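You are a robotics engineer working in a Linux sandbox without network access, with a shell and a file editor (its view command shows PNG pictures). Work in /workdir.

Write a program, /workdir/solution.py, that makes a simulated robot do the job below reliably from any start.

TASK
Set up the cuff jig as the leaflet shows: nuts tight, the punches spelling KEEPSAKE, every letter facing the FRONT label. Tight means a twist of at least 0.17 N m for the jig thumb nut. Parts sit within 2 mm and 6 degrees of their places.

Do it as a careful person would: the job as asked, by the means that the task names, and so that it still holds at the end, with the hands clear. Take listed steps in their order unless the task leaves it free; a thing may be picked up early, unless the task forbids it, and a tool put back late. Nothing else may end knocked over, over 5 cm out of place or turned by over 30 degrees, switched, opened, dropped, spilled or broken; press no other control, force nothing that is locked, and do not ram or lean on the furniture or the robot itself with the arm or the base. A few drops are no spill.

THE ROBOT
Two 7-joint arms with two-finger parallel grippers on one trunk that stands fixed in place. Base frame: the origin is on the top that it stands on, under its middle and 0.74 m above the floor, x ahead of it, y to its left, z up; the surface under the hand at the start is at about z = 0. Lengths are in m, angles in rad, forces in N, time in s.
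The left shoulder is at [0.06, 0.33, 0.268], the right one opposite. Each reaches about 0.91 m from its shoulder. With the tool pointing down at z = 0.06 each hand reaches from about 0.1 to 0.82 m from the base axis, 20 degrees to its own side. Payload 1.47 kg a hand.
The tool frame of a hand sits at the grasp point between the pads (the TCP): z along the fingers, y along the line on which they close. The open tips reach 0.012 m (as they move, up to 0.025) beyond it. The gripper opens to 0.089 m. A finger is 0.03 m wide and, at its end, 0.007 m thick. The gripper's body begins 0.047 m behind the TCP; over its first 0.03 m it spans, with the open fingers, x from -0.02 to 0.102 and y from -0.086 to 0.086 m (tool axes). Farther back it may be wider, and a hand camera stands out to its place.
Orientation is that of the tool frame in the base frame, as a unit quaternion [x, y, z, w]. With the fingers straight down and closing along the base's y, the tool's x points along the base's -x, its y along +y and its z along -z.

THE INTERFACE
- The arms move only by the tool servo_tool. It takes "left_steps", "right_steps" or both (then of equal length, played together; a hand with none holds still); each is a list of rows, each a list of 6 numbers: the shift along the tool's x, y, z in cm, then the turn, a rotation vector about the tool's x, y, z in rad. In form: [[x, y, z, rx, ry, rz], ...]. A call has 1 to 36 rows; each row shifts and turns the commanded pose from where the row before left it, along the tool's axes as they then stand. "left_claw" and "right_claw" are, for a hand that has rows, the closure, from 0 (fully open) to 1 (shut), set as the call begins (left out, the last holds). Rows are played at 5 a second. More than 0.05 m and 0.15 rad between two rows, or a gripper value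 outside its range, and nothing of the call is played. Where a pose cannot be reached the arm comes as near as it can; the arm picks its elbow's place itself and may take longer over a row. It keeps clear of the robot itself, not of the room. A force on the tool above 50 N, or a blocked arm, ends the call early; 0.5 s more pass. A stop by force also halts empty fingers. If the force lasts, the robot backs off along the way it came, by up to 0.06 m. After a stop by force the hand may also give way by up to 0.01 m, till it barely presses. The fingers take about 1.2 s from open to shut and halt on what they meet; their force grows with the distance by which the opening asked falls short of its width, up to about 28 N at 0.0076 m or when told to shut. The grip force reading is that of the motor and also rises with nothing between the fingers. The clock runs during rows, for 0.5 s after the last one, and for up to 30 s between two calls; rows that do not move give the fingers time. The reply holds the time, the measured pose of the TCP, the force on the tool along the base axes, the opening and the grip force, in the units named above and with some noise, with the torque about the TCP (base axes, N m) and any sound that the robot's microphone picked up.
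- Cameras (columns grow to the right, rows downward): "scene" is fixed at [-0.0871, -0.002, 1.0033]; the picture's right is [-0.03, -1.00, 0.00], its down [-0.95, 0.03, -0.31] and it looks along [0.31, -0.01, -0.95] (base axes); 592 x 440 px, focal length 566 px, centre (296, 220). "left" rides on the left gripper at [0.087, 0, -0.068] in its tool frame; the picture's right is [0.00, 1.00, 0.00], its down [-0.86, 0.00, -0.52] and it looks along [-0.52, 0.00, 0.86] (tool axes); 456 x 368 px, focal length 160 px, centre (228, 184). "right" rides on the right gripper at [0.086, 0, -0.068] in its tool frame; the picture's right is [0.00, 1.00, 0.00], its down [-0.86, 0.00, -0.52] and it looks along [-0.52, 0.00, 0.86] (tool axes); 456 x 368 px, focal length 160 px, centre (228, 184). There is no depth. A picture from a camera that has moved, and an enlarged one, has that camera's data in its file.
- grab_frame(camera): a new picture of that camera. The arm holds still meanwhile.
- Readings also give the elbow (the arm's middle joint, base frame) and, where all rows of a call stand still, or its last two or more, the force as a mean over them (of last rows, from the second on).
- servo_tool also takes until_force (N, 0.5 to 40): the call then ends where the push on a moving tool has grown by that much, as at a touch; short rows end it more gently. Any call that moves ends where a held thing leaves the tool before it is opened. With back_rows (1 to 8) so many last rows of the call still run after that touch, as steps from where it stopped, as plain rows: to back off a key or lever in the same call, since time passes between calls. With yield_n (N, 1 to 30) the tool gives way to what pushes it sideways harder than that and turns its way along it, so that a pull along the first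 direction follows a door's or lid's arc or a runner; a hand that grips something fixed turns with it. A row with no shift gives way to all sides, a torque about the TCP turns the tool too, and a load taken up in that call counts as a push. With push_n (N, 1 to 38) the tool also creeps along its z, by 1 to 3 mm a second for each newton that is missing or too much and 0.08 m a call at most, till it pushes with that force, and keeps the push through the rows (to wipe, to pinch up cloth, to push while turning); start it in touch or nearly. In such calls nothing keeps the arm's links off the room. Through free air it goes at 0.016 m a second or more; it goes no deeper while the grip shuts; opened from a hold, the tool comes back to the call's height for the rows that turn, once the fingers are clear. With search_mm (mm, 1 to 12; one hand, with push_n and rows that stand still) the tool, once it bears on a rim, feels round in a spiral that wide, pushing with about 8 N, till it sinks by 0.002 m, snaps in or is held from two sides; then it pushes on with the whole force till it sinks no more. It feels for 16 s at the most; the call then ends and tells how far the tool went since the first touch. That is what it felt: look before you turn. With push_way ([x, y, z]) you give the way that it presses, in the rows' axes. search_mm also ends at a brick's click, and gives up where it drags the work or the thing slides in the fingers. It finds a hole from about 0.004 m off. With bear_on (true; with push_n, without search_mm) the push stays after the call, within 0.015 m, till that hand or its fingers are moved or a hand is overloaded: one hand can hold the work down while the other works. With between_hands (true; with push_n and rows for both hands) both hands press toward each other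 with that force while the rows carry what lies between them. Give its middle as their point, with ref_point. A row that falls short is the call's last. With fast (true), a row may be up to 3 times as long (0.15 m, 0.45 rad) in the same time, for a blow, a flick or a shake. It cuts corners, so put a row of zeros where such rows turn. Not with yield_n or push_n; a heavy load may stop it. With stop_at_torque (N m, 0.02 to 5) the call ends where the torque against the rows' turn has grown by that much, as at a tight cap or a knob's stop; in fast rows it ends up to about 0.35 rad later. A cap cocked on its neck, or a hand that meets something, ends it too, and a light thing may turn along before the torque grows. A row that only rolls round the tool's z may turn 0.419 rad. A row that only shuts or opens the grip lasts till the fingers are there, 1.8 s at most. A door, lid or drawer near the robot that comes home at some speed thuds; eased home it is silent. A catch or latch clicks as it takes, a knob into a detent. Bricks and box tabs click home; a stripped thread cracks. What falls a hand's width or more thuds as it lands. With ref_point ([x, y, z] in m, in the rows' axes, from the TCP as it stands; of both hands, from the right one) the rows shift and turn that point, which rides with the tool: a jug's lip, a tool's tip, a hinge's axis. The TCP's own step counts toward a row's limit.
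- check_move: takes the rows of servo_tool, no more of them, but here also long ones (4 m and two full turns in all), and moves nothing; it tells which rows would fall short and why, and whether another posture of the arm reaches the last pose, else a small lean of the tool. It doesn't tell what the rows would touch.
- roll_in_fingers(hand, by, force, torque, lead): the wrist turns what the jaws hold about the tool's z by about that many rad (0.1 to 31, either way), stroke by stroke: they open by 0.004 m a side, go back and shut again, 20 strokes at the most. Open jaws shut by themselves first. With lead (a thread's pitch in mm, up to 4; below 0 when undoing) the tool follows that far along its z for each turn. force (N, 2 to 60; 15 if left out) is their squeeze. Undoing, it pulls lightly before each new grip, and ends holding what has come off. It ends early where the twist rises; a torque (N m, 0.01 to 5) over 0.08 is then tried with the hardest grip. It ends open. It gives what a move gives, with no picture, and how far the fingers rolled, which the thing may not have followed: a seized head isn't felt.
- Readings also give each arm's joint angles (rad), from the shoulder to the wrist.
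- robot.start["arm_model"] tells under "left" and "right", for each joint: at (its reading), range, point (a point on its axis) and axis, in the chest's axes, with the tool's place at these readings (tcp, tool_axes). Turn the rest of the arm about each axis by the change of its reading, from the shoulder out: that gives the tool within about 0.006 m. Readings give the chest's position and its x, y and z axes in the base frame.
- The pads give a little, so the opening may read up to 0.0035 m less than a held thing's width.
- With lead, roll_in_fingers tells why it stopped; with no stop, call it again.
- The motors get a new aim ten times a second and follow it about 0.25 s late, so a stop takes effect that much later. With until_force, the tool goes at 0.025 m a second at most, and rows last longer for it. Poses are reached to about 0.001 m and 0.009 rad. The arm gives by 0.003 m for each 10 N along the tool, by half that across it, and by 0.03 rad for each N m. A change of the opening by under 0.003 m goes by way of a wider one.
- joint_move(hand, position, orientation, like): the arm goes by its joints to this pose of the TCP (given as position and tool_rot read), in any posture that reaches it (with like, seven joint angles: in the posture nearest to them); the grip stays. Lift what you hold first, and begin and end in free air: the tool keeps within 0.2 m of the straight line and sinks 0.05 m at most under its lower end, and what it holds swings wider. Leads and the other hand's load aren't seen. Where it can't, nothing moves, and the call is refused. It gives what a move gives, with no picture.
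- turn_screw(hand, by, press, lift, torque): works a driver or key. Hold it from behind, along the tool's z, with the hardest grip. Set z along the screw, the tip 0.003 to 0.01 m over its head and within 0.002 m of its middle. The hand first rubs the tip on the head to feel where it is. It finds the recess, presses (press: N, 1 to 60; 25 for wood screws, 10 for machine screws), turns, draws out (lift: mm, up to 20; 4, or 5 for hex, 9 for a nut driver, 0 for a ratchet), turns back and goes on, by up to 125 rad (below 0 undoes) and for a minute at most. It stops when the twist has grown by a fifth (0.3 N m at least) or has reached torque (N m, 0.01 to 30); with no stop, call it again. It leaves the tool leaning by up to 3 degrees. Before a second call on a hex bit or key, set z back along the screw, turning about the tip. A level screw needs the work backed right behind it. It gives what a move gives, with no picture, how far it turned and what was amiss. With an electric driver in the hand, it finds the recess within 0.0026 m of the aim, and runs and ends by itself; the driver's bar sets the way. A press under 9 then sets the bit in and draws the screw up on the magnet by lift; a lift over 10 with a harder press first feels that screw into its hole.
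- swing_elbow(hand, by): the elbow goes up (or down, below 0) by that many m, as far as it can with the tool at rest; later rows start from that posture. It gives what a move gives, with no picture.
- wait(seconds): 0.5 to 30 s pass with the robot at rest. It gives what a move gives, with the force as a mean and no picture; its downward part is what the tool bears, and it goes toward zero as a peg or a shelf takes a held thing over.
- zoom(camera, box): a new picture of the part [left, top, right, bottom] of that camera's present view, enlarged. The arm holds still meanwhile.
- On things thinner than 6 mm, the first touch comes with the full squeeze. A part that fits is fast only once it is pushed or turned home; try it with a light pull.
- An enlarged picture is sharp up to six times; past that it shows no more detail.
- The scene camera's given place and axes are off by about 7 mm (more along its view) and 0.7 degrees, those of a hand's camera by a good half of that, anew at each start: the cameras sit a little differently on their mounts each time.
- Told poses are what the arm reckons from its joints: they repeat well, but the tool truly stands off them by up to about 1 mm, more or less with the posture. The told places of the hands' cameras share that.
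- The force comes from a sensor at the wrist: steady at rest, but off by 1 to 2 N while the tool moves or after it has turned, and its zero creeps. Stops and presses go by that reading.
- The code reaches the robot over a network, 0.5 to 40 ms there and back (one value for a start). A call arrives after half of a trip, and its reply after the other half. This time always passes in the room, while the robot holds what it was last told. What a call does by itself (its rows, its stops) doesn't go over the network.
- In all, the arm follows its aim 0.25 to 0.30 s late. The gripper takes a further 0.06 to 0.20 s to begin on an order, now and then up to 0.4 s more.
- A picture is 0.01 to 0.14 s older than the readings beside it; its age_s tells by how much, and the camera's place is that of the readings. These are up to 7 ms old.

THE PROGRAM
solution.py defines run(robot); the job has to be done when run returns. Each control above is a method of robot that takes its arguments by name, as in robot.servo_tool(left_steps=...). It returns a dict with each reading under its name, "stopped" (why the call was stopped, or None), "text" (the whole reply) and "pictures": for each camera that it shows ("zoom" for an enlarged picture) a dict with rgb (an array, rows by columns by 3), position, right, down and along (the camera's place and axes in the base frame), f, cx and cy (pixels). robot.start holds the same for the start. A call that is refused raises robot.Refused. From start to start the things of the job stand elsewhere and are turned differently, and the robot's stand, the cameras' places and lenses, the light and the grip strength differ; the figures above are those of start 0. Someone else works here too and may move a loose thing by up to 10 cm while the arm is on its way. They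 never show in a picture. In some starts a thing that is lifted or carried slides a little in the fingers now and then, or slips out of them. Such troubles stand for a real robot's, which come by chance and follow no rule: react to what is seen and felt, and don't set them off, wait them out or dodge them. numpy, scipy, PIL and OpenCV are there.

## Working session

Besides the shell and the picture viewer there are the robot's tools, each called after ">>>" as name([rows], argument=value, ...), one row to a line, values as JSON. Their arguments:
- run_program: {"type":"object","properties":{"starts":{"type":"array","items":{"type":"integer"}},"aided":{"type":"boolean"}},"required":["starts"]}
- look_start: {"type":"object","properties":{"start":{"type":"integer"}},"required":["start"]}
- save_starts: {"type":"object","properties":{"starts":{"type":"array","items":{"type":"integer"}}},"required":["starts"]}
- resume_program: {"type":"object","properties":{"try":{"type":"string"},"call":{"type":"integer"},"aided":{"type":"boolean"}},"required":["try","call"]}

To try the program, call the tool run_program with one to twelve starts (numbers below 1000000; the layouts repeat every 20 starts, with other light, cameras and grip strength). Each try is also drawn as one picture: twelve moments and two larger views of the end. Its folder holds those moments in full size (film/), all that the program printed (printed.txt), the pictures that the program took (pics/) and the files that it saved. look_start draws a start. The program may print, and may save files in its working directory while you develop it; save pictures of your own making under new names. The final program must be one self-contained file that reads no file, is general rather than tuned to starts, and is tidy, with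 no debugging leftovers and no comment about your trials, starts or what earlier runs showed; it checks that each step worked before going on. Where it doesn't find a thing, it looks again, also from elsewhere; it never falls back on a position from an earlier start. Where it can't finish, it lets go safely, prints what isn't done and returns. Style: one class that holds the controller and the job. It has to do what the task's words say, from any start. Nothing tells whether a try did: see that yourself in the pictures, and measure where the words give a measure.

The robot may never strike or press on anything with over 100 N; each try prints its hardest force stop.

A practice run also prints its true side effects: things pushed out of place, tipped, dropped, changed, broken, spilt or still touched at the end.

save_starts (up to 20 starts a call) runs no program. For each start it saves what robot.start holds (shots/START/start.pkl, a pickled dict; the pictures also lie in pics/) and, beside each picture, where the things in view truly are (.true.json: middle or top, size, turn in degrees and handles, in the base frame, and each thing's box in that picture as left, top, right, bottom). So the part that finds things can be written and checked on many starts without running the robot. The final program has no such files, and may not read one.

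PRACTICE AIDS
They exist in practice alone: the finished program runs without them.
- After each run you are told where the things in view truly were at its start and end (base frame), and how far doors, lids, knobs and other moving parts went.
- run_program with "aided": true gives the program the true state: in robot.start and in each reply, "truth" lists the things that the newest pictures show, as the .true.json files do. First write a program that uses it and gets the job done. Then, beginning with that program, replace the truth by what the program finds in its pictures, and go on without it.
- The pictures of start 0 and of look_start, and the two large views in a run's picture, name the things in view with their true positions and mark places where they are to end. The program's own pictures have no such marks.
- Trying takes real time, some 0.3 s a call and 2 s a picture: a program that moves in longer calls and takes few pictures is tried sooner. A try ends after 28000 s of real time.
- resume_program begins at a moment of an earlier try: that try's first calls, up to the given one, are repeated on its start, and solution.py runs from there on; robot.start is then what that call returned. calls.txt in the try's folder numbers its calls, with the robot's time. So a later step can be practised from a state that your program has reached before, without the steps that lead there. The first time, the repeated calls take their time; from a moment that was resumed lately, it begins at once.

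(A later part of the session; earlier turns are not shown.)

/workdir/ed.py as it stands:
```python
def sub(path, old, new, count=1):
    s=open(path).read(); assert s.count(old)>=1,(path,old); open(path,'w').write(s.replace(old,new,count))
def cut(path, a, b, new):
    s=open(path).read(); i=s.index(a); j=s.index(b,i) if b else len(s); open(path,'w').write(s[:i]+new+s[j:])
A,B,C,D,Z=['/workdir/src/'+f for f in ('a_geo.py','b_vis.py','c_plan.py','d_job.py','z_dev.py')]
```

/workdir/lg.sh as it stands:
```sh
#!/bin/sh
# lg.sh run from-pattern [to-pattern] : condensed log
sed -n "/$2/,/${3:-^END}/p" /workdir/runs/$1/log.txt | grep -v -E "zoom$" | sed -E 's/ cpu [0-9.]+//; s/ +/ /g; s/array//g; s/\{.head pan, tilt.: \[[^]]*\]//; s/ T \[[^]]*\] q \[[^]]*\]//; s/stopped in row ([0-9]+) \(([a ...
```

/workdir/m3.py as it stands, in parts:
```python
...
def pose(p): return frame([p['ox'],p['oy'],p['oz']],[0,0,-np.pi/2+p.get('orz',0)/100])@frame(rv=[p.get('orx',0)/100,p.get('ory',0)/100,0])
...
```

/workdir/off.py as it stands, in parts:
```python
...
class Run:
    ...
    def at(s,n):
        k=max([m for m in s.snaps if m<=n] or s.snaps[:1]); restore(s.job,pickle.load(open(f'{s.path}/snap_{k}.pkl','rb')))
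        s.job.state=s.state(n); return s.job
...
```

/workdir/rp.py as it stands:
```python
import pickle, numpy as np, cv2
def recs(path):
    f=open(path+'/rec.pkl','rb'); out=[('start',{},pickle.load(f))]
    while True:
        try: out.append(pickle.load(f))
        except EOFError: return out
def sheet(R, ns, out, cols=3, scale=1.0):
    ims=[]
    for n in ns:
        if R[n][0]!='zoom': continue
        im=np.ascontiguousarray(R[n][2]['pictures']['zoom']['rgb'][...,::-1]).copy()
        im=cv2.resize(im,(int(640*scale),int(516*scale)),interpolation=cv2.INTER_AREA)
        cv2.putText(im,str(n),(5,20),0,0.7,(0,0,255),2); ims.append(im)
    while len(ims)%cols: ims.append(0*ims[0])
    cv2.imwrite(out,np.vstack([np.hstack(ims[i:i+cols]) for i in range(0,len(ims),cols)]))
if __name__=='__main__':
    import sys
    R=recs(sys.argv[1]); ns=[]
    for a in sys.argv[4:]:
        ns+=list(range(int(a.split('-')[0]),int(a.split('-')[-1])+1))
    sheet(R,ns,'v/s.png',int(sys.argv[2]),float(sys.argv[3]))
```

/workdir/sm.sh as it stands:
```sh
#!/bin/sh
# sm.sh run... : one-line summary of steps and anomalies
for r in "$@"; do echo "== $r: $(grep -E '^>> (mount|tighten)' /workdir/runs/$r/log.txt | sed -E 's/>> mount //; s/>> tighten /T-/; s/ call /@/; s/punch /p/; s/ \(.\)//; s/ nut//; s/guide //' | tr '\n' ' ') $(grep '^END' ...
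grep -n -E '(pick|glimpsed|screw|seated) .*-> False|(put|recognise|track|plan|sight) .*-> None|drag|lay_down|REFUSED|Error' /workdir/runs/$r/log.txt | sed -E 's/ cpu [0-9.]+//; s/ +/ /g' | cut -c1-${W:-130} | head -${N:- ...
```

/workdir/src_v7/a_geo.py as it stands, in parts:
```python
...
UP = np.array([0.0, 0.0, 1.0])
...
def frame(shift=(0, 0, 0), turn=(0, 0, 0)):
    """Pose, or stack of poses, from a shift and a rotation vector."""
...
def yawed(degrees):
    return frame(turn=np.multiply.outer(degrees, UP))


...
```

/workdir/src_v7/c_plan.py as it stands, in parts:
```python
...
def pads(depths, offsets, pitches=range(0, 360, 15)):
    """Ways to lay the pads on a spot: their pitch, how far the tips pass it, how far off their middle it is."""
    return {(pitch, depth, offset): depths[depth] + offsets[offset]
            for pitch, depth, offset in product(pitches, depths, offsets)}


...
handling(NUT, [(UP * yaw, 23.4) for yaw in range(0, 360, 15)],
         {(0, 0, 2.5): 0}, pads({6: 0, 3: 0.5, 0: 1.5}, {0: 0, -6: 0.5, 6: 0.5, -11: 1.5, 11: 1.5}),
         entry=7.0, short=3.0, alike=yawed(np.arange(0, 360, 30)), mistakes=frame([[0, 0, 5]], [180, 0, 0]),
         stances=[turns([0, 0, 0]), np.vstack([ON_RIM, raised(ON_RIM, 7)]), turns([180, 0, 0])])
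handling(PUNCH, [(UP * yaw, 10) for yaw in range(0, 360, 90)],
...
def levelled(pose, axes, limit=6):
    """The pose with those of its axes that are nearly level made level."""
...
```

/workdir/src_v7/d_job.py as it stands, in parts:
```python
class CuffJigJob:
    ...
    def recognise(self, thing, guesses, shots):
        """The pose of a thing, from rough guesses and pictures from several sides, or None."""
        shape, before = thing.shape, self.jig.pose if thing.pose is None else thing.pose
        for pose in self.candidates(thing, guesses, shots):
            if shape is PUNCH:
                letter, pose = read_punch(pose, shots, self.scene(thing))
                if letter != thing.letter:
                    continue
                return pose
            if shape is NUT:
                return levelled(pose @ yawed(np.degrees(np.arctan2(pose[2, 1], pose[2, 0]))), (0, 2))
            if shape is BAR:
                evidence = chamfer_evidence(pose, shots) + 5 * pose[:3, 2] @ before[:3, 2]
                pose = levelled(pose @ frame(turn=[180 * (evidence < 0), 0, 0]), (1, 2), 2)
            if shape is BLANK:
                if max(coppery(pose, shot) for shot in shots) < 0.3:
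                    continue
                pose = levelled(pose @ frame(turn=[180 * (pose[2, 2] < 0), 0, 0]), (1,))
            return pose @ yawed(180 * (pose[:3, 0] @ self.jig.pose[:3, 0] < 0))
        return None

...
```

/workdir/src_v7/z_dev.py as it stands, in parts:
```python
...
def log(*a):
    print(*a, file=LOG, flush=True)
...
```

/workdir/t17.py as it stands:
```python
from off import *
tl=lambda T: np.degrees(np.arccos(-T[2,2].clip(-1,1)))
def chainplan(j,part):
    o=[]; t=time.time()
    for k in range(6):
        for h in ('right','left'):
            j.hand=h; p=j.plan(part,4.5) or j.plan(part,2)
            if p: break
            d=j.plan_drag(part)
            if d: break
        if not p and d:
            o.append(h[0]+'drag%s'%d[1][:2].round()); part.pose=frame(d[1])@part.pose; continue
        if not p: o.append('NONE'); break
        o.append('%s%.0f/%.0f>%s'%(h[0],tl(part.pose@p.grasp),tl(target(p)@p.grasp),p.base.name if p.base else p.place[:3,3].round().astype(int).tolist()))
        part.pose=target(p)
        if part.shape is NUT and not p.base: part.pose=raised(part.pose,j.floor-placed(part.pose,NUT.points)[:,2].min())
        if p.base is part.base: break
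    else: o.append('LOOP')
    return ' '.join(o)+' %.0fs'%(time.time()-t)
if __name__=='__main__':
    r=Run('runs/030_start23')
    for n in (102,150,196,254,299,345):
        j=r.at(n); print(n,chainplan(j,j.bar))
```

>>> run_program(starts=[110,111,112,113,114,115,116,117,118,119,122,123], aided=true)

```text
start 110: the program ran to its end; ended at 1197 s after 496 calls; force stops 0; side effects: none; picture: runs/039_start110/film.png
truly, at the start (base frame, m): copper cuff blank middle [0.335, -0.12, 0.021], turned -90.0 degrees; blue guide bar middle [0.359, -0.37, 0.023], turned 79.0 degrees; cuff punch middle [0.26, 0.113, 0.047], turned -90.0 degrees; cuff punch middle [0.2, 0.147, 0.047], turned -90.0 degrees; cuff punch middle [0.26, 0.045, 0.047], turned -90.0 degrees; cuff punch middle [0.2, 0.079, 0.047], turned -90.0 degrees; cuff punch middle [0.26, 0.147, 0.047], turned -90.0 degrees; cuff punch middle [0.2, 0.113, 0.047], turned -90.0 degrees; cuff punch middle [0.2, 0.045, 0.047], turned -90.0 degrees; cuff punch middle [0.26, 0.079, 0.047], turned -90.0 degrees; jig thumb nut middle [0.235, -0.29, 0.015], turned -90.0 degrees; jig thumb nut middle [0.223, -0.368, 0.015], turned -51.0 degrees; cuff jig leaflet middle [0.548, -0.116, 0.133], turned -90.0 degrees; grey work board middle [0.275, -0.12, 0.015], turned -90.0 degrees; cuff jig middle [0.2, -0.12, 0.042], turned -90.0 degrees
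truly, at the end (base frame, m): copper cuff blank middle [0.2, -0.12, 0.036], turned 89.0 degrees; blue guide bar middle [0.2, -0.12, 0.052], turned 90.0 degrees; cuff punch middle [0.2, -0.155, 0.072], turned -90.0 degrees; cuff punch middle [0.2, -0.169, 0.072], turned -90.0 degrees; cuff punch middle [0.2, -0.085, 0.072], turned -90.0 degrees; cuff punch middle [0.2, -0.113, 0.072], turned -90.0 degrees; cuff punch middle [0.2, -0.127, 0.072], turned -90.0 degrees; cuff punch middle [0.2, -0.141, 0.072], turned -90.0 degrees; cuff punch middle [0.2, -0.071, 0.072], turned -90.0 degrees; cuff punch middle [0.2, -0.099, 0.072], turned -90.0 degrees; jig thumb nut middle [0.2, -0.028, 0.069], turned 99.0 degrees; jig thumb nut middle [0.199, -0.212, 0.069], turned -51.0 degrees; cuff jig middle [0.2, -0.12, 0.042], turned -90.0 degrees; grey work board middle [0.275, -0.12, 0.015], turned -90.0 degrees; cuff jig leaflet middle [0.548, -0.116, 0.133], turned -90.0 degrees

start 111: the program ran to its end; ended at 1222 s after 518 calls; force stops 0; side effects: none; picture: runs/039_start111/film.png
truly, at the start (base frame, m): copper cuff blank middle [0.435, -0.07, 0.021], turned -90.0 degrees; blue guide bar middle [0.481, -0.295, 0.025], turned -111.0 degrees; cuff punch middle [0.36, 0.163, 0.047], turned -90.0 degrees; cuff punch middle [0.3, 0.197, 0.047], turned -90.0 degrees; cuff punch middle [0.36, 0.095, 0.047], turned -90.0 degrees; cuff punch middle [0.3, 0.129, 0.047], turned -90.0 degrees; cuff punch middle [0.36, 0.197, 0.047], turned -90.0 degrees; cuff punch middle [0.3, 0.163, 0.047], turned -90.0 degrees; cuff punch middle [0.3, 0.095, 0.047], turned -90.0 degrees; cuff punch middle [0.36, 0.129, 0.047], turned -90.0 degrees;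 jig thumb nut middle [0.345, -0.248, 0.015], turned -36.0 degrees; jig thumb nut middle [0.335, -0.305, 0.015], turned -90.0 degrees; cuff jig middle [0.3, -0.07, 0.042], turned -90.0 degrees; grey work board middle [0.375, -0.07, 0.015], turned -90.0 degrees; cuff jig leaflet middle [0.642, -0.07, 0.133], turned -90.0 degrees
truly, at the end (base frame, m): copper cuff blank middle [0.299, -0.07, 0.036], turned -90.0 degrees; blue guide bar middle [0.3, -0.07, 0.052], turned -90.0 degrees; cuff punch middle [0.299, -0.105, 0.072], turned -90.0 degrees; cuff punch middle [0.299, -0.119, 0.072], turned -90.0 degrees; cuff punch middle [0.3, -0.035, 0.072], turned -90.0 degrees; cuff punch middle [0.299, -0.063, 0.072], turned -90.0 degrees; cuff punch middle [0.3, -0.077, 0.072], turned -90.0 degrees; cuff punch middle [0.299, -0.091, 0.072], turned -91.0 degrees; cuff punch middle [0.3, -0.021, 0.072], turned -91.0 degrees; cuff punch middle [0.3, -0.049, 0.072], turned -91.0 degrees; jig thumb nut middle [0.299, -0.162, 0.069], turned -54.0 degrees; jig thumb nut middle [0.3, 0.022, 0.069], turned -20.0 degrees; cuff jig middle [0.299, -0.07, 0.042], turned -90.0 degrees; grey work board middle [0.375, -0.07, 0.015], turned -90.0 degrees; cuff jig leaflet middle [0.642, -0.07, 0.133], turned -90.0 degrees

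start 112: the program ran to its end; ended at 1056 s after 441 calls; force stops 0; side effects: none; picture: runs/039_start112/film.png
truly, at the start (base frame, m): copper cuff blank middle [0.435, -0.02, 0.021], turned -90.0 degrees; blue guide bar middle [0.49, -0.2, 0.026], turned -90.0 degrees; cuff punch middle [0.36, 0.213, 0.047], turned -90.0 degrees; cuff punch middle [0.3, 0.247, 0.047], turned -90.0 degrees; cuff punch middle [0.36, 0.145, 0.047], turned -90.0 degrees; cuff punch middle [0.3, 0.179, 0.047], turned -90.0 degrees; cuff punch middle [0.36, 0.247, 0.047], turned -90.0 degrees; cuff punch middle [0.3, 0.213, 0.047], turned -90.0 degrees; cuff punch middle [0.3, 0.145, 0.047], turned -90.0 degrees; cuff punch middle [0.36, 0.179, 0.047], turned -90.0 degrees; jig thumb nut middle [0.349, -0.205, 0.015], turned -50.0 degrees; jig thumb nut middle [0.349, -0.269, 0.015], turned -13.0 degrees; cuff jig leaflet middle [0.642, -0.02, 0.133], turned -90.0 degrees; grey work board middle [0.375, -0.02, 0.015], turned -90.0 degrees; cuff jig middle [0.3, -0.02, 0.042], turned -90.0 degrees
truly, at the end (base frame, m): copper cuff blank middle [0.3, -0.02, 0.036], turned -90.0 degrees; blue guide bar middle [0.3, -0.021, 0.052], turned -90.0 degrees; cuff punch middle [0.3, -0.055, 0.072], turned -90.0 degrees; cuff punch middle [0.3, -0.07, 0.072], turned -89.0 degrees; cuff punch middle [0.3, 0.014, 0.072], turned -90.0 degrees; cuff punch middle [0.301, -0.014, 0.072], turned -90.0 degrees; cuff punch middle [0.3, -0.028, 0.072], turned -90.0 degrees; cuff punch middle [0.3, -0.042, 0.072], turned -90.0 degrees; cuff punch middle [0.3, 0.029, 0.072], turned -91.0 degrees; cuff punch middle [0.301, 0.0, 0.072], turned -90.0 degrees; jig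 thumb nut middle [0.3, -0.112, 0.069], turned 18.0 degrees; jig thumb nut middle [0.3, 0.072, 0.069], turned -46.0 degrees; cuff jig middle [0.3, -0.02, 0.042], turned -90.0 degrees; grey work board middle [0.375, -0.02, 0.015], turned -90.0 degrees; cuff jig leaflet middle [0.642, -0.02, 0.133], turned -90.0 degrees

start 113: the program ran to its end; ended at 1177 s after 490 calls; force stops 0; side effects: none; picture: runs/039_start113/film.png
truly, at the start (base frame, m): copper cuff blank middle [0.385, -0.12, 0.021], turned -90.0 degrees; blue guide bar middle [0.325, -0.103, 0.018], turned 84.0 degrees; cuff punch middle [0.31, 0.113, 0.047], turned -90.0 degrees; cuff punch middle [0.25, 0.147, 0.047], turned -90.0 degrees; cuff punch middle [0.31, 0.045, 0.047], turned -90.0 degrees; cuff punch middle [0.25, 0.079, 0.047], turned -90.0 degrees; cuff punch middle [0.31, 0.147, 0.047], turned -90.0 degrees; cuff punch middle [0.25, 0.113, 0.047], turned -90.0 degrees; cuff punch middle [0.25, 0.045, 0.047], turned -90.0 degrees; cuff punch middle [0.31, 0.079, 0.047], turned -90.0 degrees; jig thumb nut middle [0.285, -0.29, 0.015], turned -90.0 degrees; jig thumb nut middle [0.285, -0.355, 0.015], turned -90.0 degrees; cuff jig leaflet middle [0.592, -0.137, 0.133], turned -90.0 degrees; grey work board middle [0.325, -0.12, 0.015], turned -90.0 degrees; cuff jig middle [0.25, -0.12, 0.042], turned -90.0 degrees
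truly, at the end (base frame, m): copper cuff blank middle [0.25, -0.12, 0.036], turned -90.0 degrees; blue guide bar middle [0.25, -0.119, 0.052], turned 90.0 degrees; cuff punch middle [0.25, -0.154, 0.072], turned -90.0 degrees; cuff punch middle [0.25, -0.168, 0.072], turned -90.0 degrees; cuff punch middle [0.25, -0.084, 0.072], turned -91.0 degrees; cuff punch middle [0.25, -0.112, 0.072], turned -91.0 degrees; cuff punch middle [0.25, -0.126, 0.072], turned -90.0 degrees; cuff punch middle [0.25, -0.14, 0.072], turned -90.0 degrees; cuff punch middle [0.25, -0.07, 0.072], turned -91.0 degrees; cuff punch middle [0.25, -0.098, 0.072], turned -90.0 degrees; jig thumb nut middle [0.25, -0.028, 0.069], turned 8.0 degrees; jig thumb nut middle [0.25, -0.212, 0.069], turned 22.0 degrees; cuff jig middle [0.25, -0.12, 0.042], turned -90.0 degrees; grey work board middle [0.325, -0.12, 0.015], turned -90.0 degrees; cuff jig leaflet middle [0.592, -0.137, 0.133], turned -90.0 degrees

start 114: the program ran to its end; ended at 1182 s after 501 calls; force stops 0; side effects: none; picture: runs/039_start114/film.png
truly, at the start (base frame, m): copper cuff blank middle [0.335, -0.12, 0.021], turned -90.0 degrees; blue guide bar middle [0.387, -0.369, 0.026], turned 179.0 degrees; cuff punch middle [0.26, 0.113, 0.047], turned -90.0 degrees; cuff punch middle [0.2, 0.147, 0.047], turned -90.0 degrees; cuff punch middle [0.26, 0.045, 0.047], turned -90.0 degrees; cuff punch middle [0.2, 0.079, 0.047], turned -90.0 degrees; cuff punch middle [0.26, 0.147, 0.047], turned -90.0 degrees; cuff punch middle [0.2, 0.113, 0.047], turned -90.0 degrees; cuff punch middle [0.2, 0.045, 0.047], turned -90.0 degrees; cuff punch middle [0.26, 0.079, 0.047], turned -90.0 degrees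; jig thumb nut middle [0.235, -0.29, 0.015], turned -90.0 degrees; jig thumb nut middle [0.235, -0.355, 0.015], turned -90.0 degrees; cuff jig leaflet middle [0.542, -0.12, 0.133], turned -90.0 degrees; grey work board middle [0.275, -0.12, 0.015], turned -90.0 degrees; cuff jig middle [0.2, -0.12, 0.042], turned -90.0 degrees
truly, at the end (base frame, m): copper cuff blank middle [0.2, -0.124, 0.036], turned 92.0 degrees; blue guide bar middle [0.199, -0.125, 0.052], turned 91.0 degrees; cuff punch middle [0.2, -0.16, 0.072], turned -88.0 degrees; cuff punch middle [0.2, -0.174, 0.072], turned -88.0 degrees; cuff punch middle [0.198, -0.09, 0.072], turned -89.0 degrees; cuff punch middle [0.199, -0.118, 0.072], turned -89.0 degrees; cuff punch middle [0.199, -0.131, 0.072], turned -89.0 degrees; cuff punch middle [0.199, -0.145, 0.072], turned -89.0 degrees; cuff punch middle [0.197, -0.075, 0.072], turned -89.0 degrees; cuff punch middle [0.199, -0.104, 0.072], turned -89.0 degrees; jig thumb nut middle [0.202, -0.216, 0.069], turned -102.0 degrees; jig thumb nut middle [0.197, -0.032, 0.069], turned 100.0 degrees; cuff jig middle [0.199, -0.124, 0.042], turned -89.0 degrees; grey work board middle [0.275, -0.12, 0.015], turned -90.0 degrees; cuff jig leaflet middle [0.542, -0.12, 0.133], turned -90.0 degrees

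start 115: the program ran to its end; ended at 1366 s after 554 calls; force stops 0; side effects: none; picture: runs/039_start115/film.png
truly, at the start (base frame, m): copper cuff blank middle [0.335, -0.12, 0.021], turned -90.0 degrees; blue guide bar middle [0.408, -0.188, 0.024], turned 96.0 degrees; cuff punch middle [0.26, 0.113, 0.047], turned -90.0 degrees; cuff punch middle [0.2, 0.147, 0.047], turned -90.0 degrees; cuff punch middle [0.26, 0.045, 0.047], turned -90.0 degrees; cuff punch middle [0.2, 0.079, 0.047], turned -90.0 degrees; cuff punch middle [0.26, 0.147, 0.047], turned -90.0 degrees; cuff punch middle [0.2, 0.113, 0.047], turned -90.0 degrees; cuff punch middle [0.2, 0.045, 0.047], turned -90.0 degrees; cuff punch middle [0.26, 0.079, 0.047], turned -90.0 degrees; jig thumb nut middle [0.235, -0.29, 0.015], turned -90.0 degrees; jig thumb nut middle [0.235, -0.355, 0.015], turned -90.0 degrees; cuff jig leaflet middle [0.548, -0.139, 0.133], turned -89.0 degrees; grey work board middle [0.275, -0.12, 0.015], turned -90.0 degrees; cuff jig middle [0.2, -0.12, 0.042], turned -90.0 degrees
truly, at the end (base frame, m): copper cuff blank middle [0.2, -0.12, 0.036], turned -90.0 degrees; blue guide bar middle [0.2, -0.12, 0.052], turned -90.0 degrees; cuff punch middle [0.2, -0.155, 0.072], turned -90.0 degrees; cuff punch middle [0.2, -0.169, 0.072], turned -90.0 degrees; cuff punch middle [0.2, -0.085, 0.072], turned -90.0 degrees; cuff punch middle [0.2, -0.112, 0.072], turned -90.0 degrees; cuff punch middle [0.2, -0.127, 0.072], turned -90.0 degrees; cuff punch middle [0.2, -0.141, 0.072], turned -90.0 degrees; cuff punch middle [0.2, -0.071, 0.072], turned -90.0 degrees; cuff punch middle [0.2, -0.099, 0.072], turned -91.0 degrees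; jig thumb nut middle [0.2, -0.212, 0.069], turned -91.0 degrees; jig thumb nut middle [0.2, -0.028, 0.069], turned 111.0 degrees; cuff jig middle [0.2, -0.12, 0.042], turned -90.0 degrees; grey work board middle [0.275, -0.12, 0.015], turned -90.0 degrees; cuff jig leaflet middle [0.548, -0.139, 0.133], turned -89.0 degrees

start 116: the program ran to its end; ended at 1259 s after 528 calls; force stops 0; side effects: none; picture: runs/039_start116/film.png
truly, at the start (base frame, m): copper cuff blank middle [0.335, -0.12, 0.021], turned -90.0 degrees; blue guide bar middle [0.399, -0.369, 0.026], turned 178.0 degrees; cuff punch middle [0.26, 0.113, 0.047], turned -90.0 degrees; cuff punch middle [0.2, 0.147, 0.047], turned -90.0 degrees; cuff punch middle [0.26, 0.045, 0.047], turned -90.0 degrees; cuff punch middle [0.2, 0.079, 0.047], turned -90.0 degrees; cuff punch middle [0.26, 0.147, 0.047], turned -90.0 degrees; cuff punch middle [0.2, 0.113, 0.047], turned -90.0 degrees; cuff punch middle [0.2, 0.045, 0.047], turned -90.0 degrees; cuff punch middle [0.26, 0.079, 0.047], turned -90.0 degrees; jig thumb nut middle [0.244, -0.266, 0.015], turned 39.0 degrees; jig thumb nut middle [0.235, -0.355, 0.015], turned -90.0 degrees; cuff jig leaflet middle [0.541, -0.102, 0.133], turned -89.0 degrees; grey work board middle [0.275, -0.12, 0.015], turned -90.0 degrees; cuff jig middle [0.2, -0.12, 0.042], turned -90.0 degrees
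truly, at the end (base frame, m): copper cuff blank middle [0.2, -0.119, 0.036], turned -90.0 degrees; blue guide bar middle [0.2, -0.12, 0.052], turned 90.0 degrees; cuff punch middle [0.2, -0.154, 0.072], turned -90.0 degrees; cuff punch middle [0.2, -0.168, 0.072], turned -90.0 degrees; cuff punch middle [0.2, -0.085, 0.072], turned -90.0 degrees; cuff punch middle [0.2, -0.113, 0.072], turned -90.0 degrees; cuff punch middle [0.2, -0.127, 0.072], turned -90.0 degrees; cuff punch middle [0.2, -0.141, 0.072], turned -90.0 degrees; cuff punch middle [0.2, -0.071, 0.072], turned -90.0 degrees; cuff punch middle [0.2, -0.099, 0.072], turned -90.0 degrees; jig thumb nut middle [0.2, -0.028, 0.069], turned 139.0 degrees; jig thumb nut middle [0.2, -0.212, 0.069], turned -120.0 degrees; cuff jig middle [0.2, -0.12, 0.042], turned -90.0 degrees; grey work board middle [0.275, -0.12, 0.015], turned -90.0 degrees; cuff jig leaflet middle [0.541, -0.102, 0.133], turned -89.0 degrees

start 117: the program ran to its end; ended at 1143 s after 471 calls; force stops 0; side effects: none; picture: runs/039_start117/film.png
truly, at the start (base frame, m): copper cuff blank middle [0.335, -0.12, 0.021], turned -90.0 degrees; blue guide bar middle [0.337, -0.428, 0.017], turned 12.0 degrees; cuff punch middle [0.26, 0.113, 0.047], turned -90.0 degrees; cuff punch middle [0.2, 0.147, 0.047], turned -90.0 degrees; cuff punch middle [0.26, 0.045, 0.047], turned -90.0 degrees; cuff punch middle [0.2, 0.079, 0.047], turned -90.0 degrees; cuff punch middle [0.26, 0.147, 0.047], turned -90.0 degrees; cuff punch middle [0.2, 0.113, 0.047], turned -90.0 degrees; cuff punch middle [0.2, 0.045, 0.047], turned -90.0 degrees; cuff punch middle [0.26, 0.079, 0.047], turned -90.0 degrees;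 jig thumb nut middle [0.235, -0.29, 0.015], turned -90.0 degrees; jig thumb nut middle [0.235, -0.355, 0.015], turned -90.0 degrees; cuff jig leaflet middle [0.543, -0.096, 0.133], turned -88.0 degrees; grey work board middle [0.275, -0.12, 0.015], turned -90.0 degrees; cuff jig middle [0.2, -0.12, 0.042], turned -90.0 degrees
truly, at the end (base frame, m): copper cuff blank middle [0.2, -0.12, 0.036], turned -90.0 degrees; blue guide bar middle [0.2, -0.12, 0.052], turned -90.0 degrees; cuff punch middle [0.2, -0.155, 0.072], turned -90.0 degrees; cuff punch middle [0.2, -0.17, 0.072], turned -90.0 degrees; cuff punch middle [0.201, -0.085, 0.072], turned -91.0 degrees; cuff punch middle [0.2, -0.113, 0.072], turned -90.0 degrees; cuff punch middle [0.2, -0.127, 0.072], turned -90.0 degrees; cuff punch middle [0.2, -0.141, 0.072], turned -91.0 degrees; cuff punch middle [0.2, -0.071, 0.072], turned -90.0 degrees; cuff punch middle [0.2, -0.099, 0.072], turned -90.0 degrees; jig thumb nut middle [0.2, -0.028, 0.069], turned 163.0 degrees; jig thumb nut middle [0.2, -0.212, 0.069], turned -82.0 degrees; cuff jig middle [0.2, -0.12, 0.042], turned -90.0 degrees; grey work board middle [0.275, -0.12, 0.015], turned -90.0 degrees; cuff jig leaflet middle [0.543, -0.096, 0.133], turned -88.0 degrees

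start 118: the program ran to its end; ended at 1167 s after 498 calls; force stops 0; side effects: none; picture: runs/039_start118/film.png
truly, at the start (base frame, m): copper cuff blank middle [0.335, -0.12, 0.021], turned -90.0 degrees; blue guide bar middle [0.4, -0.388, 0.018], turned 173.0 degrees; cuff punch middle [0.26, 0.113, 0.047], turned -90.0 degrees; cuff punch middle [0.2, 0.147, 0.047], turned -90.0 degrees; cuff punch middle [0.26, 0.045, 0.047], turned -90.0 degrees; cuff punch middle [0.2, 0.079, 0.047], turned -90.0 degrees; cuff punch middle [0.26, 0.147, 0.047], turned -90.0 degrees; cuff punch middle [0.2, 0.113, 0.047], turned -90.0 degrees; cuff punch middle [0.2, 0.045, 0.047], turned -90.0 degrees; cuff punch middle [0.26, 0.079, 0.047], turned -90.0 degrees; jig thumb nut middle [0.247, -0.28, 0.015], turned -91.0 degrees; jig thumb nut middle [0.235, -0.355, 0.015], turned -90.0 degrees; cuff jig leaflet middle [0.542, -0.107, 0.133], turned -91.0 degrees; grey work board middle [0.275, -0.12, 0.015], turned -90.0 degrees; cuff jig middle [0.2, -0.12, 0.042], turned -90.0 degrees
truly, at the end (base frame, m): copper cuff blank middle [0.2, -0.119, 0.036], turned 90.0 degrees; blue guide bar middle [0.2, -0.12, 0.052], turned 90.0 degrees; cuff punch middle [0.2, -0.155, 0.072], turned -90.0 degrees; cuff punch middle [0.2, -0.169, 0.072], turned -90.0 degrees; cuff punch middle [0.2, -0.085, 0.072], turned -89.0 degrees; cuff punch middle [0.2, -0.113, 0.072], turned -91.0 degrees; cuff punch middle [0.2, -0.127, 0.072], turned -89.0 degrees; cuff punch middle [0.2, -0.141, 0.072], turned -90.0 degrees; cuff punch middle [0.2, -0.07, 0.072], turned -90.0 degrees; cuff punch middle [0.2, -0.099, 0.072], turned -90.0 degrees; jig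 thumb nut middle [0.2, -0.028, 0.069], turned 78.0 degrees; jig thumb nut middle [0.2, -0.212, 0.069], turned -77.0 degrees; cuff jig middle [0.2, -0.12, 0.042], turned -90.0 degrees; grey work board middle [0.275, -0.12, 0.015], turned -90.0 degrees; cuff jig leaflet middle [0.542, -0.107, 0.133], turned -91.0 degrees

start 119: the program ran to its end; ended at 1129 s after 453 calls; force stops 0; side effects: none; picture: runs/039_start119/film.png
truly, at the start (base frame, m): copper cuff blank middle [0.335, -0.12, 0.021], turned -90.0 degrees; blue guide bar middle [0.342, -0.304, 0.023], turned 47.0 degrees; cuff punch middle [0.26, 0.113, 0.047], turned -90.0 degrees; cuff punch middle [0.2, 0.147, 0.047], turned -90.0 degrees; cuff punch middle [0.26, 0.045, 0.047], turned -90.0 degrees; cuff punch middle [0.2, 0.079, 0.047], turned -90.0 degrees; cuff punch middle [0.26, 0.147, 0.047], turned -90.0 degrees; cuff punch middle [0.2, 0.113, 0.047], turned -90.0 degrees; cuff punch middle [0.2, 0.045, 0.047], turned -90.0 degrees; cuff punch middle [0.26, 0.079, 0.047], turned -90.0 degrees; jig thumb nut middle [0.235, -0.29, 0.015], turned -90.0 degrees; jig thumb nut middle [0.235, -0.355, 0.015], turned -90.0 degrees; cuff jig leaflet middle [0.543, -0.11, 0.133], turned -90.0 degrees; grey work board middle [0.275, -0.12, 0.015], turned -90.0 degrees; cuff jig middle [0.2, -0.12, 0.042], turned -90.0 degrees
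truly, at the end (base frame, m): copper cuff blank middle [0.2, -0.121, 0.036], turned 90.0 degrees; blue guide bar middle [0.2, -0.121, 0.052], turned -90.0 degrees; cuff punch middle [0.2, -0.156, 0.072], turned -90.0 degrees; cuff punch middle [0.2, -0.17, 0.072], turned -90.0 degrees; cuff punch middle [0.2, -0.086, 0.072], turned -90.0 degrees; cuff punch middle [0.2, -0.114, 0.072], turned -91.0 degrees; cuff punch middle [0.2, -0.128, 0.072], turned -91.0 degrees; cuff punch middle [0.201, -0.142, 0.072], turned -90.0 degrees; cuff punch middle [0.201, -0.072, 0.072], turned -91.0 degrees; cuff punch middle [0.201, -0.1, 0.072], turned -90.0 degrees; jig thumb nut middle [0.201, -0.029, 0.069], turned 154.0 degrees; jig thumb nut middle [0.2, -0.213, 0.069], turned -40.0 degrees; cuff jig middle [0.2, -0.121, 0.042], turned -90.0 degrees; grey work board middle [0.275, -0.12, 0.015], turned -90.0 degrees; cuff jig leaflet middle [0.543, -0.11, 0.133], turned -90.0 degrees

start 122: the program ran to its end; ended at 1169 s after 472 calls; force stops 0; side effects: none; picture: runs/039_start122/film.png
truly, at the start (base frame, m): copper cuff blank middle [0.335, -0.12, 0.021], turned -90.0 degrees; blue guide bar middle [0.352, -0.399, 0.018], turned -90.0 degrees; cuff punch middle [0.26, 0.113, 0.047], turned -90.0 degrees; cuff punch middle [0.2, 0.147, 0.047], turned -90.0 degrees; cuff punch middle [0.26, 0.045, 0.047], turned -90.0 degrees; cuff punch middle [0.2, 0.079, 0.047], turned -90.0 degrees; cuff punch middle [0.26, 0.147, 0.047], turned -90.0 degrees; cuff punch middle [0.2, 0.113, 0.047], turned -90.0 degrees; cuff punch middle [0.2, 0.045, 0.047], turned -90.0 degrees; cuff punch middle [0.26, 0.079, 0.047], turned -90.0 degrees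; jig thumb nut middle [0.221, -0.291, 0.015], turned -64.0 degrees; jig thumb nut middle [0.235, -0.355, 0.015], turned -90.0 degrees; cuff jig leaflet middle [0.536, -0.106, 0.133], turned -91.0 degrees; grey work board middle [0.275, -0.12, 0.015], turned -90.0 degrees; cuff jig middle [0.2, -0.12, 0.042], turned -90.0 degrees
truly, at the end (base frame, m): copper cuff blank middle [0.199, -0.12, 0.036], turned 90.0 degrees; blue guide bar middle [0.199, -0.12, 0.052], turned -90.0 degrees; cuff punch middle [0.199, -0.155, 0.072], turned -90.0 degrees; cuff punch middle [0.2, -0.169, 0.072], turned -90.0 degrees; cuff punch middle [0.2, -0.085, 0.072], turned -90.0 degrees; cuff punch middle [0.2, -0.113, 0.072], turned -90.0 degrees; cuff punch middle [0.2, -0.127, 0.072], turned -90.0 degrees; cuff punch middle [0.199, -0.141, 0.072], turned -90.0 degrees; cuff punch middle [0.2, -0.071, 0.072], turned -90.0 degrees; cuff punch middle [0.199, -0.099, 0.072], turned -90.0 degrees; jig thumb nut middle [0.2, -0.212, 0.069], turned -51.0 degrees; jig thumb nut middle [0.2, -0.028, 0.069], turned 157.0 degrees; cuff jig middle [0.2, -0.12, 0.042], turned -90.0 degrees; grey work board middle [0.275, -0.12, 0.015], turned -90.0 degrees; cuff jig leaflet middle [0.536, -0.106, 0.133], turned -91.0 degrees

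start 123: the program ran to its end; ended at 1771 s after 829 calls; force stops 0; side effects: none; picture: runs/039_start123/film.png
truly, at the start (base frame, m): copper cuff blank middle [0.335, -0.12, 0.021], turned -90.0 degrees; blue guide bar middle [0.438, -0.333, 0.01], turned -89.0 degrees; cuff punch middle [0.26, 0.113, 0.047], turned -90.0 degrees; cuff punch middle [0.2, 0.147, 0.047], turned -90.0 degrees; cuff punch middle [0.26, 0.045, 0.047], turned -90.0 degrees; cuff punch middle [0.2, 0.079, 0.047], turned -90.0 degrees; cuff punch middle [0.26, 0.147, 0.047], turned -90.0 degrees; cuff punch middle [0.2, 0.113, 0.047], turned -90.0 degrees; cuff punch middle [0.2, 0.045, 0.047], turned -90.0 degrees; cuff punch middle [0.26, 0.079, 0.047], turned -90.0 degrees; jig thumb nut middle [0.232, -0.266, 0.015], turned -105.0 degrees; jig thumb nut middle [0.218, -0.345, 0.015], turned 103.0 degrees; cuff jig leaflet middle [0.546, -0.118, 0.133], turned -89.0 degrees; grey work board middle [0.275, -0.12, 0.015], turned -90.0 degrees; cuff jig middle [0.2, -0.12, 0.042], turned -90.0 degrees
truly, at the end (base frame, m): copper cuff blank middle [0.197, -0.121, 0.036], turned -88.0 degrees; blue guide bar middle [0.196, -0.121, 0.052], turned 92.0 degrees; cuff punch middle [0.197, -0.157, 0.072], turned -88.0 degrees; cuff punch middle [0.197, -0.17, 0.072], turned -89.0 degrees; cuff punch middle [0.195, -0.087, 0.072], turned -89.0 degrees; cuff punch middle [0.196, -0.114, 0.072], turned -88.0 degrees; cuff punch middle [0.196, -0.128, 0.072], turned -89.0 degrees; cuff punch middle [0.197, -0.142, 0.072], turned -89.0 degrees; cuff punch middle [0.195, -0.072, 0.072], turned -88.0 degrees; cuff punch middle [0.196, -0.101, 0.072],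 turned -88.0 degrees; jig thumb nut middle [0.194, -0.029, 0.069], turned -114.0 degrees; jig thumb nut middle [0.199, -0.213, 0.069], turned 144.0 degrees; cuff jig middle [0.197, -0.121, 0.042], turned -88.0 degrees; grey work board middle [0.275, -0.12, 0.015], turned -90.0 degrees; cuff jig leaflet middle [0.546, -0.118, 0.133], turned -89.0 degrees
```

```bash
cd /workdir && N=0 ./sm.sh $(cd runs; ls -d 039_*) | cut -c1-330; cat > t27.py <<'E'
import sys,glob,numpy as np
from rp import recs
for d in sorted(sum([glob.glob('runs/'+a) for a in sys.argv[1:]],[])):
    R=recs(d); last=None; o=[]
    for n,(name,kw,out) in enumerate(R):
        if isinstance(out,str): continue
        for t in out.get('truth') or []:
            if t['name']=='cuff jig':
                c=np.array(t['centre'][:2])*1000
                if last is not None and np.linalg.norm(c-last[1])>1.2: o.append('%d-%d %s %s'%(last[0],n,''.join(R[k][0][0] for k in range(last[0]+1,n+1)),(c-last[1]).round()))
                last=n,c
    print(d[5:],o)
E
python3 t27.py '039_*' '031_*' '033_*'
```

```text
== 039_start110: blank@72 bar@109 bar@128 left@166 right@200 T-left@234 T-right@273 p1@313 p2@340 p3@358 p4@389 p5@406 p6@424 p7@443 p8@461  END 1196.8 [] [np.True_, np.True_]
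== 039_start111: blank@73 bar@110 left@154 left@200 right@232 T-left@263 T-right@300 p1@326 p2@343 p3@375 p4@407 p5@425 p6@443 p7@462 p8@482  END 1221.5 [] [np.True_, np.True_]
== 039_start112: blank@73 bar@110 left@153 right@185 T-left@214 T-right@251 p1@280 p2@297 p3@315 p4@333 p5@352 p6@370 p7@388 p8@406  END 1055.5 [] [np.True_, np.True_]
== 039_start113: blank@72 bar@128 left@173 right@206 T-left@238 T-right@275 p1@302 p2@319 p3@337 p4@355 p5@388 p6@405 p7@423 p8@455  END 1176.8 [] [np.True_, np.True_]
== 039_start114: blank@75 bar@134 left@177 right@211 T-left@244 T-right@282 p1@324 p2@351 p3@369 p4@387 p5@405 p6@423 p7@446 p8@466  END 1182.0 [] [np.True_, np.True_]
== 039_start115: blank@73 bar@106 left@144 right@179 T-left@212 T-right@252 p1@293 p2@320 p3@338 p4@369 p4@408 p4@448 p5@465 p6@483 p7@501 p8@519  END 1365.6 [] [np.True_, np.True_]
== 039_start116: blank@74 bar@129 left@171 right@203 right@233 T-left@266 T-right@303 p1@345 p2@372 p3@390 p4@408 p5@426 p6@444 p7@462 p8@493  END 1259.1 [] [np.True_, np.True_]
== 039_start117: blank@67 bar@101 left@142 right@174 T-left@207 T-right@245 p1@287 p2@314 p3@345 p4@364 p5@382 p6@400 p7@418 p8@436  END 1143.0 [] [np.True_, np.True_]
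== 039_start118: blank@74 bar@127 left@169 right@204 T-left@235 T-right@272 p1@313 p2@339 p3@358 p4@389 p5@406 p6@424 p7@443 p8@463  END 1167.1 [] [np.True_, np.True_]
== 039_start119: blank@66 bar@100 left@137 right@172 T-left@205 T-right@240 p1@280 p2@306 p3@325 p4@344 p5@362 p6@380 p7@400 p8@418  END 1129.3 [] [np.True_, np.True_]
== 039_start122: blank@72 bar@110 left@149 right@177 T-left@207 T-right@245 p1@287 p2@314 p3@345 p4@363 p5@381 p6@400 p7@419 p8@437  END 1169.3 [] [np.True_, np.True_]
== 039_start123: blank@74 blank@167 bar@206 bar@252 bar@300 bar@343 left@386 left@432 right@465 T-left@497 T-right@535 p1@574 p2@600 p3@621 p4@640 p5@658 p6@676 p6@716 p6@756 p7@774 p8@793  END 1771.2 [] [np.True_, np.True_]
031_start23 []
031_start47 ['231-232 s [-1. -2.]']
031_start81 ['397-398 s [ 1. -1.]']
033_start102 []
033_start103 []
039_start110 []
039_start111 []
039_start112 []
039_start113 []
039_start114 ['157-158 s [ 0. -4.]']
039_start115 []
039_start116 []
039_start117 []
039_start118 []
039_start119 []
039_start122 []
039_start123 ['449-450 s [-3. -1.]']
```

```bash
cd /workdir && ./lg.sh 039_start114 'mount guide bar' 'locate jig' | cut -c1-200 | tail -22; ./lg.sh 039_start123 'mount left nut call 432' 'locate jig' | cut -c1-200 | tail -18; ./lg.sh 039_start123 'mount blank call 74' 'mount blank call 167' | grep -v -E "joint|servo" | cut -c1-170
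```

```text
 . 146 servo r t 263.0 [199.8 -99.9 122.7 90.1 0.1 0.4] w 26.0 F [0.1, -0.1, -2.7] 
 carry guide bar -> None 
 track jig -> [ 199.9 -119.6 8. 0. 0. -89.8] [1.0] ERR [-0.1 0.4 -0.5] tilt 0/0.0
 sight guide bar -> [2] slid [ 0.1 -0. 0.1 -0. 0.1 0. ] ERR [-0.3 -0.1 -0.6] tilt 1/0.5
 . 149 servo r t 266.0 [ 199.5 -100.1 113.6 90.1 -0.2 -0.3] w 26.0 F [-0.1, 0.0, -2.3] 
 settle -> None [-0.3 -0.6 0.2 0. -0.3 -0.2]
 track jig -> [ 200. -119.6 8.1 0. 0. -89.9] [0.96] ERR [ 0. 0.4 -0.4] tilt 0/0.0
 sight guide bar -> [2] slid [0.2 0. 0.1 0. 0. 0. ] ERR [-0.3 -0.3 -0.8] tilt 0/0.3
 . 152 servo r t 268.7 [200.3 -98.8 114.2 90.2 -0.1 0.4] w 26.0 F [-0.1, 0.0, -2.6] 
 . 153 servo r t 269.4 [200.2 -99. 113.5 90.2 0.1 -0.1] w 26.0 F [0.2, -0.2, -2.4] 
 . 154 servo r t 270.2 [199.7 -99.9 113.7 90.2 0.2 0. ] w 26.0 F [0.0, 0.2, -2.4] 
 . 155 servo r t 270.9 [200.1 -99.2 113.1 90. -0.5 -0.3] w 26.0 F [0.0, -0.1, -2.5] 
 settle -> None [ 0.1 0.2 -0.4 0.4 -0.3 -0.1]
 . 156 servo r t 273.0 [200.3 -99.3 96.1 90.1 -0.4 -0.2] w 26.0 F [0.0, 0.1, -2.4] TOUCH 8
 . 157 servo r t 273.9 [200.4 -99.4 96. 90.1 -0.4 -0.2] w 26.0 F [-0.2, -0.2, -2.4] TOUCH 2
 . 158 servo r t 292.1 [ 198.7 -103.8 74.4 91.6 -0.2 0.1] w 26.0 F [1.2, 1.1, -2.4] stopped in row 2 (right hand): it sank and bears again, or is held from two sides; the commanded pose is now the mea
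 lower [ 200. -99.4 76.5 -127.4 127.1 0. ] -> -2.0707402511837785 
 put guide bar -> [ 200. -119.6 52.1 0. 0. -89.9] 
 . 159 servo r t 293.1 [ 198.7 -103.8 74.4 91.6 -0.2 0.1] w 34.3 F [0.1, 0.0, 0.2] 
 . 160 servo r t 294.2 [ 198.6 -104.1 109.2 91.6 -0.2 0.1] w 34.3 F [0.2, -0.3, -0.1] 
 . 161 servo r t 295.8 [ 198.6 -104. 109.2 91.6 -0.2 0.1] w 88.8 F [0.1, -0.2, 0.0] 
>> locate jig call 161
 sight left nut -> [2] slid [-0.5 0. -0.3 -0. 0.4 0. ] ERR [0.8 0.9 0.6] tilt 0/0.4
 . 443 servo r t 781.1 [201.2 -27.9 108. -90.2 -0.3 0.3] w 22.8 F [0.1, -0.1, -0.3] 
 settle -> None [ 0.5 -0.6 -0.2 0. -0.3 0.1]
 track jig -> [ 200.5 -120.3 8.5 -0. -0. -90.2] [0.9] ERR [ 0.5 -0.3 0. ] tilt 0/0.0
 sight left nut -> [2] slid [-0.5 0. -0.3 -0. 0.3 0. ] ERR [1.3 0.4 1.4] tilt 1/0.3
 . 445 servo r t 782.4 [200.3 -27.9 108.2 -90.6 -0.6 -0.2] w 22.8 F [0.0, 0.2, -0.2] 
 . 446 servo r t 783.1 [201.3 -27.4 108. -90.2 -0.6 -0.2] w 22.8 F [-0.3, 0.2, -0.3] 
 . 447 servo r t 783.9 [200.2 -28.1 108. -90.2 0.1 0.1] w 22.8 F [0.1, -0.1, -0.5] 
 . 448 servo r t 784.6 [201.2 -27.7 109.3 -90.2 -0.4 0.2] w 22.8 F [-0.1, 0.0, -0.3] 
 settle -> None [ 0.4 -0.1 1.1 -0.1 -0.2 0. ]
 . 449 servo r t 786.4 [201.2 -26.9 103.3 -90.2 -0.4 0.2] w 22.8 F [0.0, 0.0, -0.5] TOUCH 6
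 . 450 servo r t 803.9 [194.9 -28.2 96.7 -89.8 0.2 0. ] w 22.8 F [-0.5, -0.4, 5.5] {'the right tool went since the first touch': [-0.0062, -0.0016, -0.0009]} SEARCH
 lower [200.8 -27.6 97.2 127.3 126.9 -0.4] -> -0.48240900590280944 
 put left nut -> [200.8 -28.3 75.5 -0. 0. 119.8] 
 . 451 servo r t 805.5 [194.9 -28.2 96.7 -89.8 0.2 0. ] w 32.0 F [0.5, -0.1, -0.1] 
 . 452 servo r t 806.6 [193.8 -29.7 129. -89.8 -0.1 -0.4] w 32.0 F [0.4, 0.3, 0.2] 
 . 453 servo r t 808.2 [193.7 -29.4 128.7 -89.4 -0.1 -0.4] w 88.7 F [0.4, 0.1, 0.0] 
>> locate jig call 453
>> mount blank call 74
 plan blank -> ('grasp', ([ 0., -0., 18., -180., 0., 0.]), 'jig', ([ 0., 0., 28., 0., 0., 180.])) 
 track blank -> [ 336.1 -119.8 21.4 -0. -0. -90.2] [1.0] ERR [1.1 0.2 0.4] tilt 0/0.1
 settle -> None [-0.1 0.5 0.3 0.3 -0.4 -0.1]
 pick blank -> True 
 carry blank -> None 
 track jig -> [ 200.8 -120. 8.5 0. 0. -90.1] [0.89] ERR [ 0.8 -0. -0. ] tilt 0/0.0
 sight blank -> [2] slid [-0.4 -0. 0.7 0. 0.5 0. ] ERR [ 0.9 -0.1 2.2] tilt 0/0.8
 settle -> None [ 0. 0.2 -0.1 -0.1 -0.1 -0.3]
 track jig -> [ 200.8 -119.9 8.6 -0. -0. -90.2] [0.79] ERR [0.8 0.1 0.1] tilt 0/0.0
 sight blank -> [2] slid [-0.2 -0. 0.6 -0. 0.5 -0. ] ERR [0.8 0.4 1.5] tilt 1/0.1
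 settle -> None [-0. 0.3 -0.1 -0.1 -0.1 -0.1]
 lower [ 200.8 -119.6 53.4 127.3 126.8 -0.5] -> 5.548685193627087 
 track jig -> [ 200.7 -120.7 8.5 0. 0. -90.2] [0.82] ERR [ 0.7 -0.7 0. ] tilt 0/0.0
 sight blank -> [2] slid [-0.4 -0. 0.5 -0. 0.6 0. ] ERR [ 0.7 -0.1 1.8] tilt 1/0.1
>> locate jig call 95
 recognise jig -> [ 200.5 -119.8 8.5 0. 0. -90.3] [0.67, 0.67, 0.67, 0.67, 0.67] ERR [0.5 0.2 0. ] tilt 0/0.0
 carry blank -> None 
 track jig -> [ 200.9 -119.8 8.4 0. 0. -90.2] [0.81] ERR [ 0.9 0.2 -0.1] tilt 0/0.0
 sight blank -> [2] slid [-0.4 0. 0.6 0. 0.5 0. ] ERR [1. 0.4 1.8] tilt 1/0.6
 settle -> None [-0. 0.1 -0.1 0.1 -0.1 -0.3]
 track jig -> [ 201. -120. 8.6 -0. -0. -90.2] [0.84] ERR [ 1. -0. 0.1] tilt 0/0.0
 sight blank -> [2] slid [-0.4 0. 0.5 -0. 0.6 -0. ] ERR [0.9 0.4 1.5] tilt 1/0.2
 settle -> None [ 0.3 -0.2 0.3 0.2 -0.1 0.2]
 lower [ 201. -119.5 53.2 127.2 126.8 -0.7] -> 5.688134888177935 
 track jig -> [ 200.7 -119.9 8.6 -0. -0. -90.2] [0.83] ERR [0.7 0.1 0.1] tilt 0/0.0
 sight blank -> [2] slid [-0.5 -0. 0.6 0. 0.6 0. ] ERR [0.2 0.6 1.8] tilt 1/0.4
 settle -> None [ 0.1 0.3 -0.2 0.2 -0.1 -0.3]
 lower [ 200.7 -119.3 53.3 127.2 126.8 -0.7] -> 2.2778930726411772 
 track jig -> [ 200.9 -119.9 8.6 -0. -0. -90.2] [0.85] ERR [0.9 0.1 0.1] tilt 0/0.0
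 sight blank -> [2] slid [-0.4 -0. 0.6 -0. 0.6 0. ] ERR [1. 0.5 2. ] tilt 1/0.2
 settle -> None [ 0.1 0.3 -0.1 0.3 -0.1 0. ]
 lower [ 200.9 -119.3 53.3 127.2 126.8 -0.7] -> 5.503073919098988 
 track jig -> [ 200.9 -120. 8.6 -0. -0. -90.2] [0.79] ERR [0.9 0. 0.1] tilt 0/0.0
 sight blank -> [2] slid [-0.3 -0. 0.3 -0. 0.8 -0. ] ERR [ 1. -0.1 2.2] tilt 1/0.4
 settle -> None [ 0.7 0.9 -1.1 0.2 0.5 0. ]
 lower [ 200.9 -119.4 53. 127.1 126.7 -0.9] -> 2.7741816325439643 
 track jig -> [ 200.7 -120. 8.6 -0. -0. -90.3] [0.77] ERR [ 0.7 -0. 0.1] tilt 0/0.0
 sight blank -> [2] slid [-0.4 -0. 0.6 0. 0.7 0. ] ERR [0.3 0.3 2.4] tilt 1/0.2
 settle -> None [-0. -0.2 0.2 0.2 -0.3 0.1]
 lower [ 200.7 -119.4 53.3 127.3 126.6 -0.7] -> 2.069665746014522 
 put blank -> None 
 plan blank -> None 
 lay_down -> None 
>> locate jig call 147
 recognise jig -> [ 200.7 -119.8 8.5 -0. -0. -90.2] [0.66, 0.66, 0.66, 0.66] ERR [0.7 0.2 0. ] tilt 0/0.0
>> locate blank call 154
 recognise blank -> [ 315.3 -305.5 9. -0.1 -0.1 -90. ] [0.9, 0.9, 0.9, 0.9, 0.9, 0.9, 0.9, 0.9, 0.9, 0.9] ERR [ 0.3 -0.5 0. ] tilt 0/0.1
>> review call 160
>> locate jig call 161
 recognise jig -> [ 200.7 -119.8 8.5 -0. -0. -90.2] [0.68, 0.68, 0.68, 0.68, 0.68] ERR [0.7 0.2 0. ] tilt 0/0.0
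 seated blank -> False [185.2 115.4 -27.6 0. -0.1 0.2]
>> mount blank call 167
```

```bash
cd /workdir && cat > /tmp/e8.py <<'E'
import sys; sys.path.insert(0,'/workdir')
from ed import *
sub(C,'''         {(0, 0, 2.5): 0}, pads({6: 0, 3: 0.5, 0: 1.5}, {0: 0, -6: 0.5, 6: 0.5, -11: 1.5, 11: 1.5}),
''','''         {(0, 0, 2.5): 0}, pads({6: 0, 3: 0.5, 0: 1.5}, {0: 0, -6: 0.5, 6: 0.5, -11: 1.5, 11: 1.5})
         | pads({3: 2}, {-4: 0, -2: 0, 2: 0, 4: 0}, (0, 180)),
''')
sub(D,'''                return levelled(pose @ yawed(np.degrees(np.arctan2(pose[2, 1], pose[2, 0]))), (0, 2))
''','''                x, y, _ = (self.jig.pose[:3, 0] if abs(pose[2, 2]) > 0.997 else UP) @ pose[:3, :3]
                return levelled(pose @ yawed(np.degrees(np.arctan2(y, x))), (0, 1, 2))
''')
E
python3 /tmp/e8.py; cat > t28.py <<'E'
from t17 import *
from multiprocessing import Pool
r=Run('runs/026_start60'); L=open('runs/026_start60/log.txt').read()
def case(a):
    x,y,f=a
    j=r.at(int(re.search(r'mount left nut.* call (\d+)',L)[1])); j.wall=615
    part=j.nuts[0]; T=frame([x,y,j.floor+7]); T[:3,:3]=j.jig.pose[:3,:3]; part.pose=T@frame(turn=[f,0,0])
    return '%s: '%(a,)+chainplan(j,part)
if __name__=='__main__':
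    with Pool(2) as p:
        for s in p.imap(case,[(207,3,0),(207,0.5,180),(190,8,0),(220,9,180),(235,6,0),(200,5,180)]): print(s,flush=True)
E
timeout 560 python3 t28.py
```

```text
(207, 3, 0): NONE 119s
(207, 0.5, 180): NONE 9s
(190, 8, 0): NONE 118s
(220, 9, 180): NONE 8s
(235, 6, 0): rdrag[ 31. -16.] r0/0>jig 67s
(200, 5, 180): NONE 9s
```

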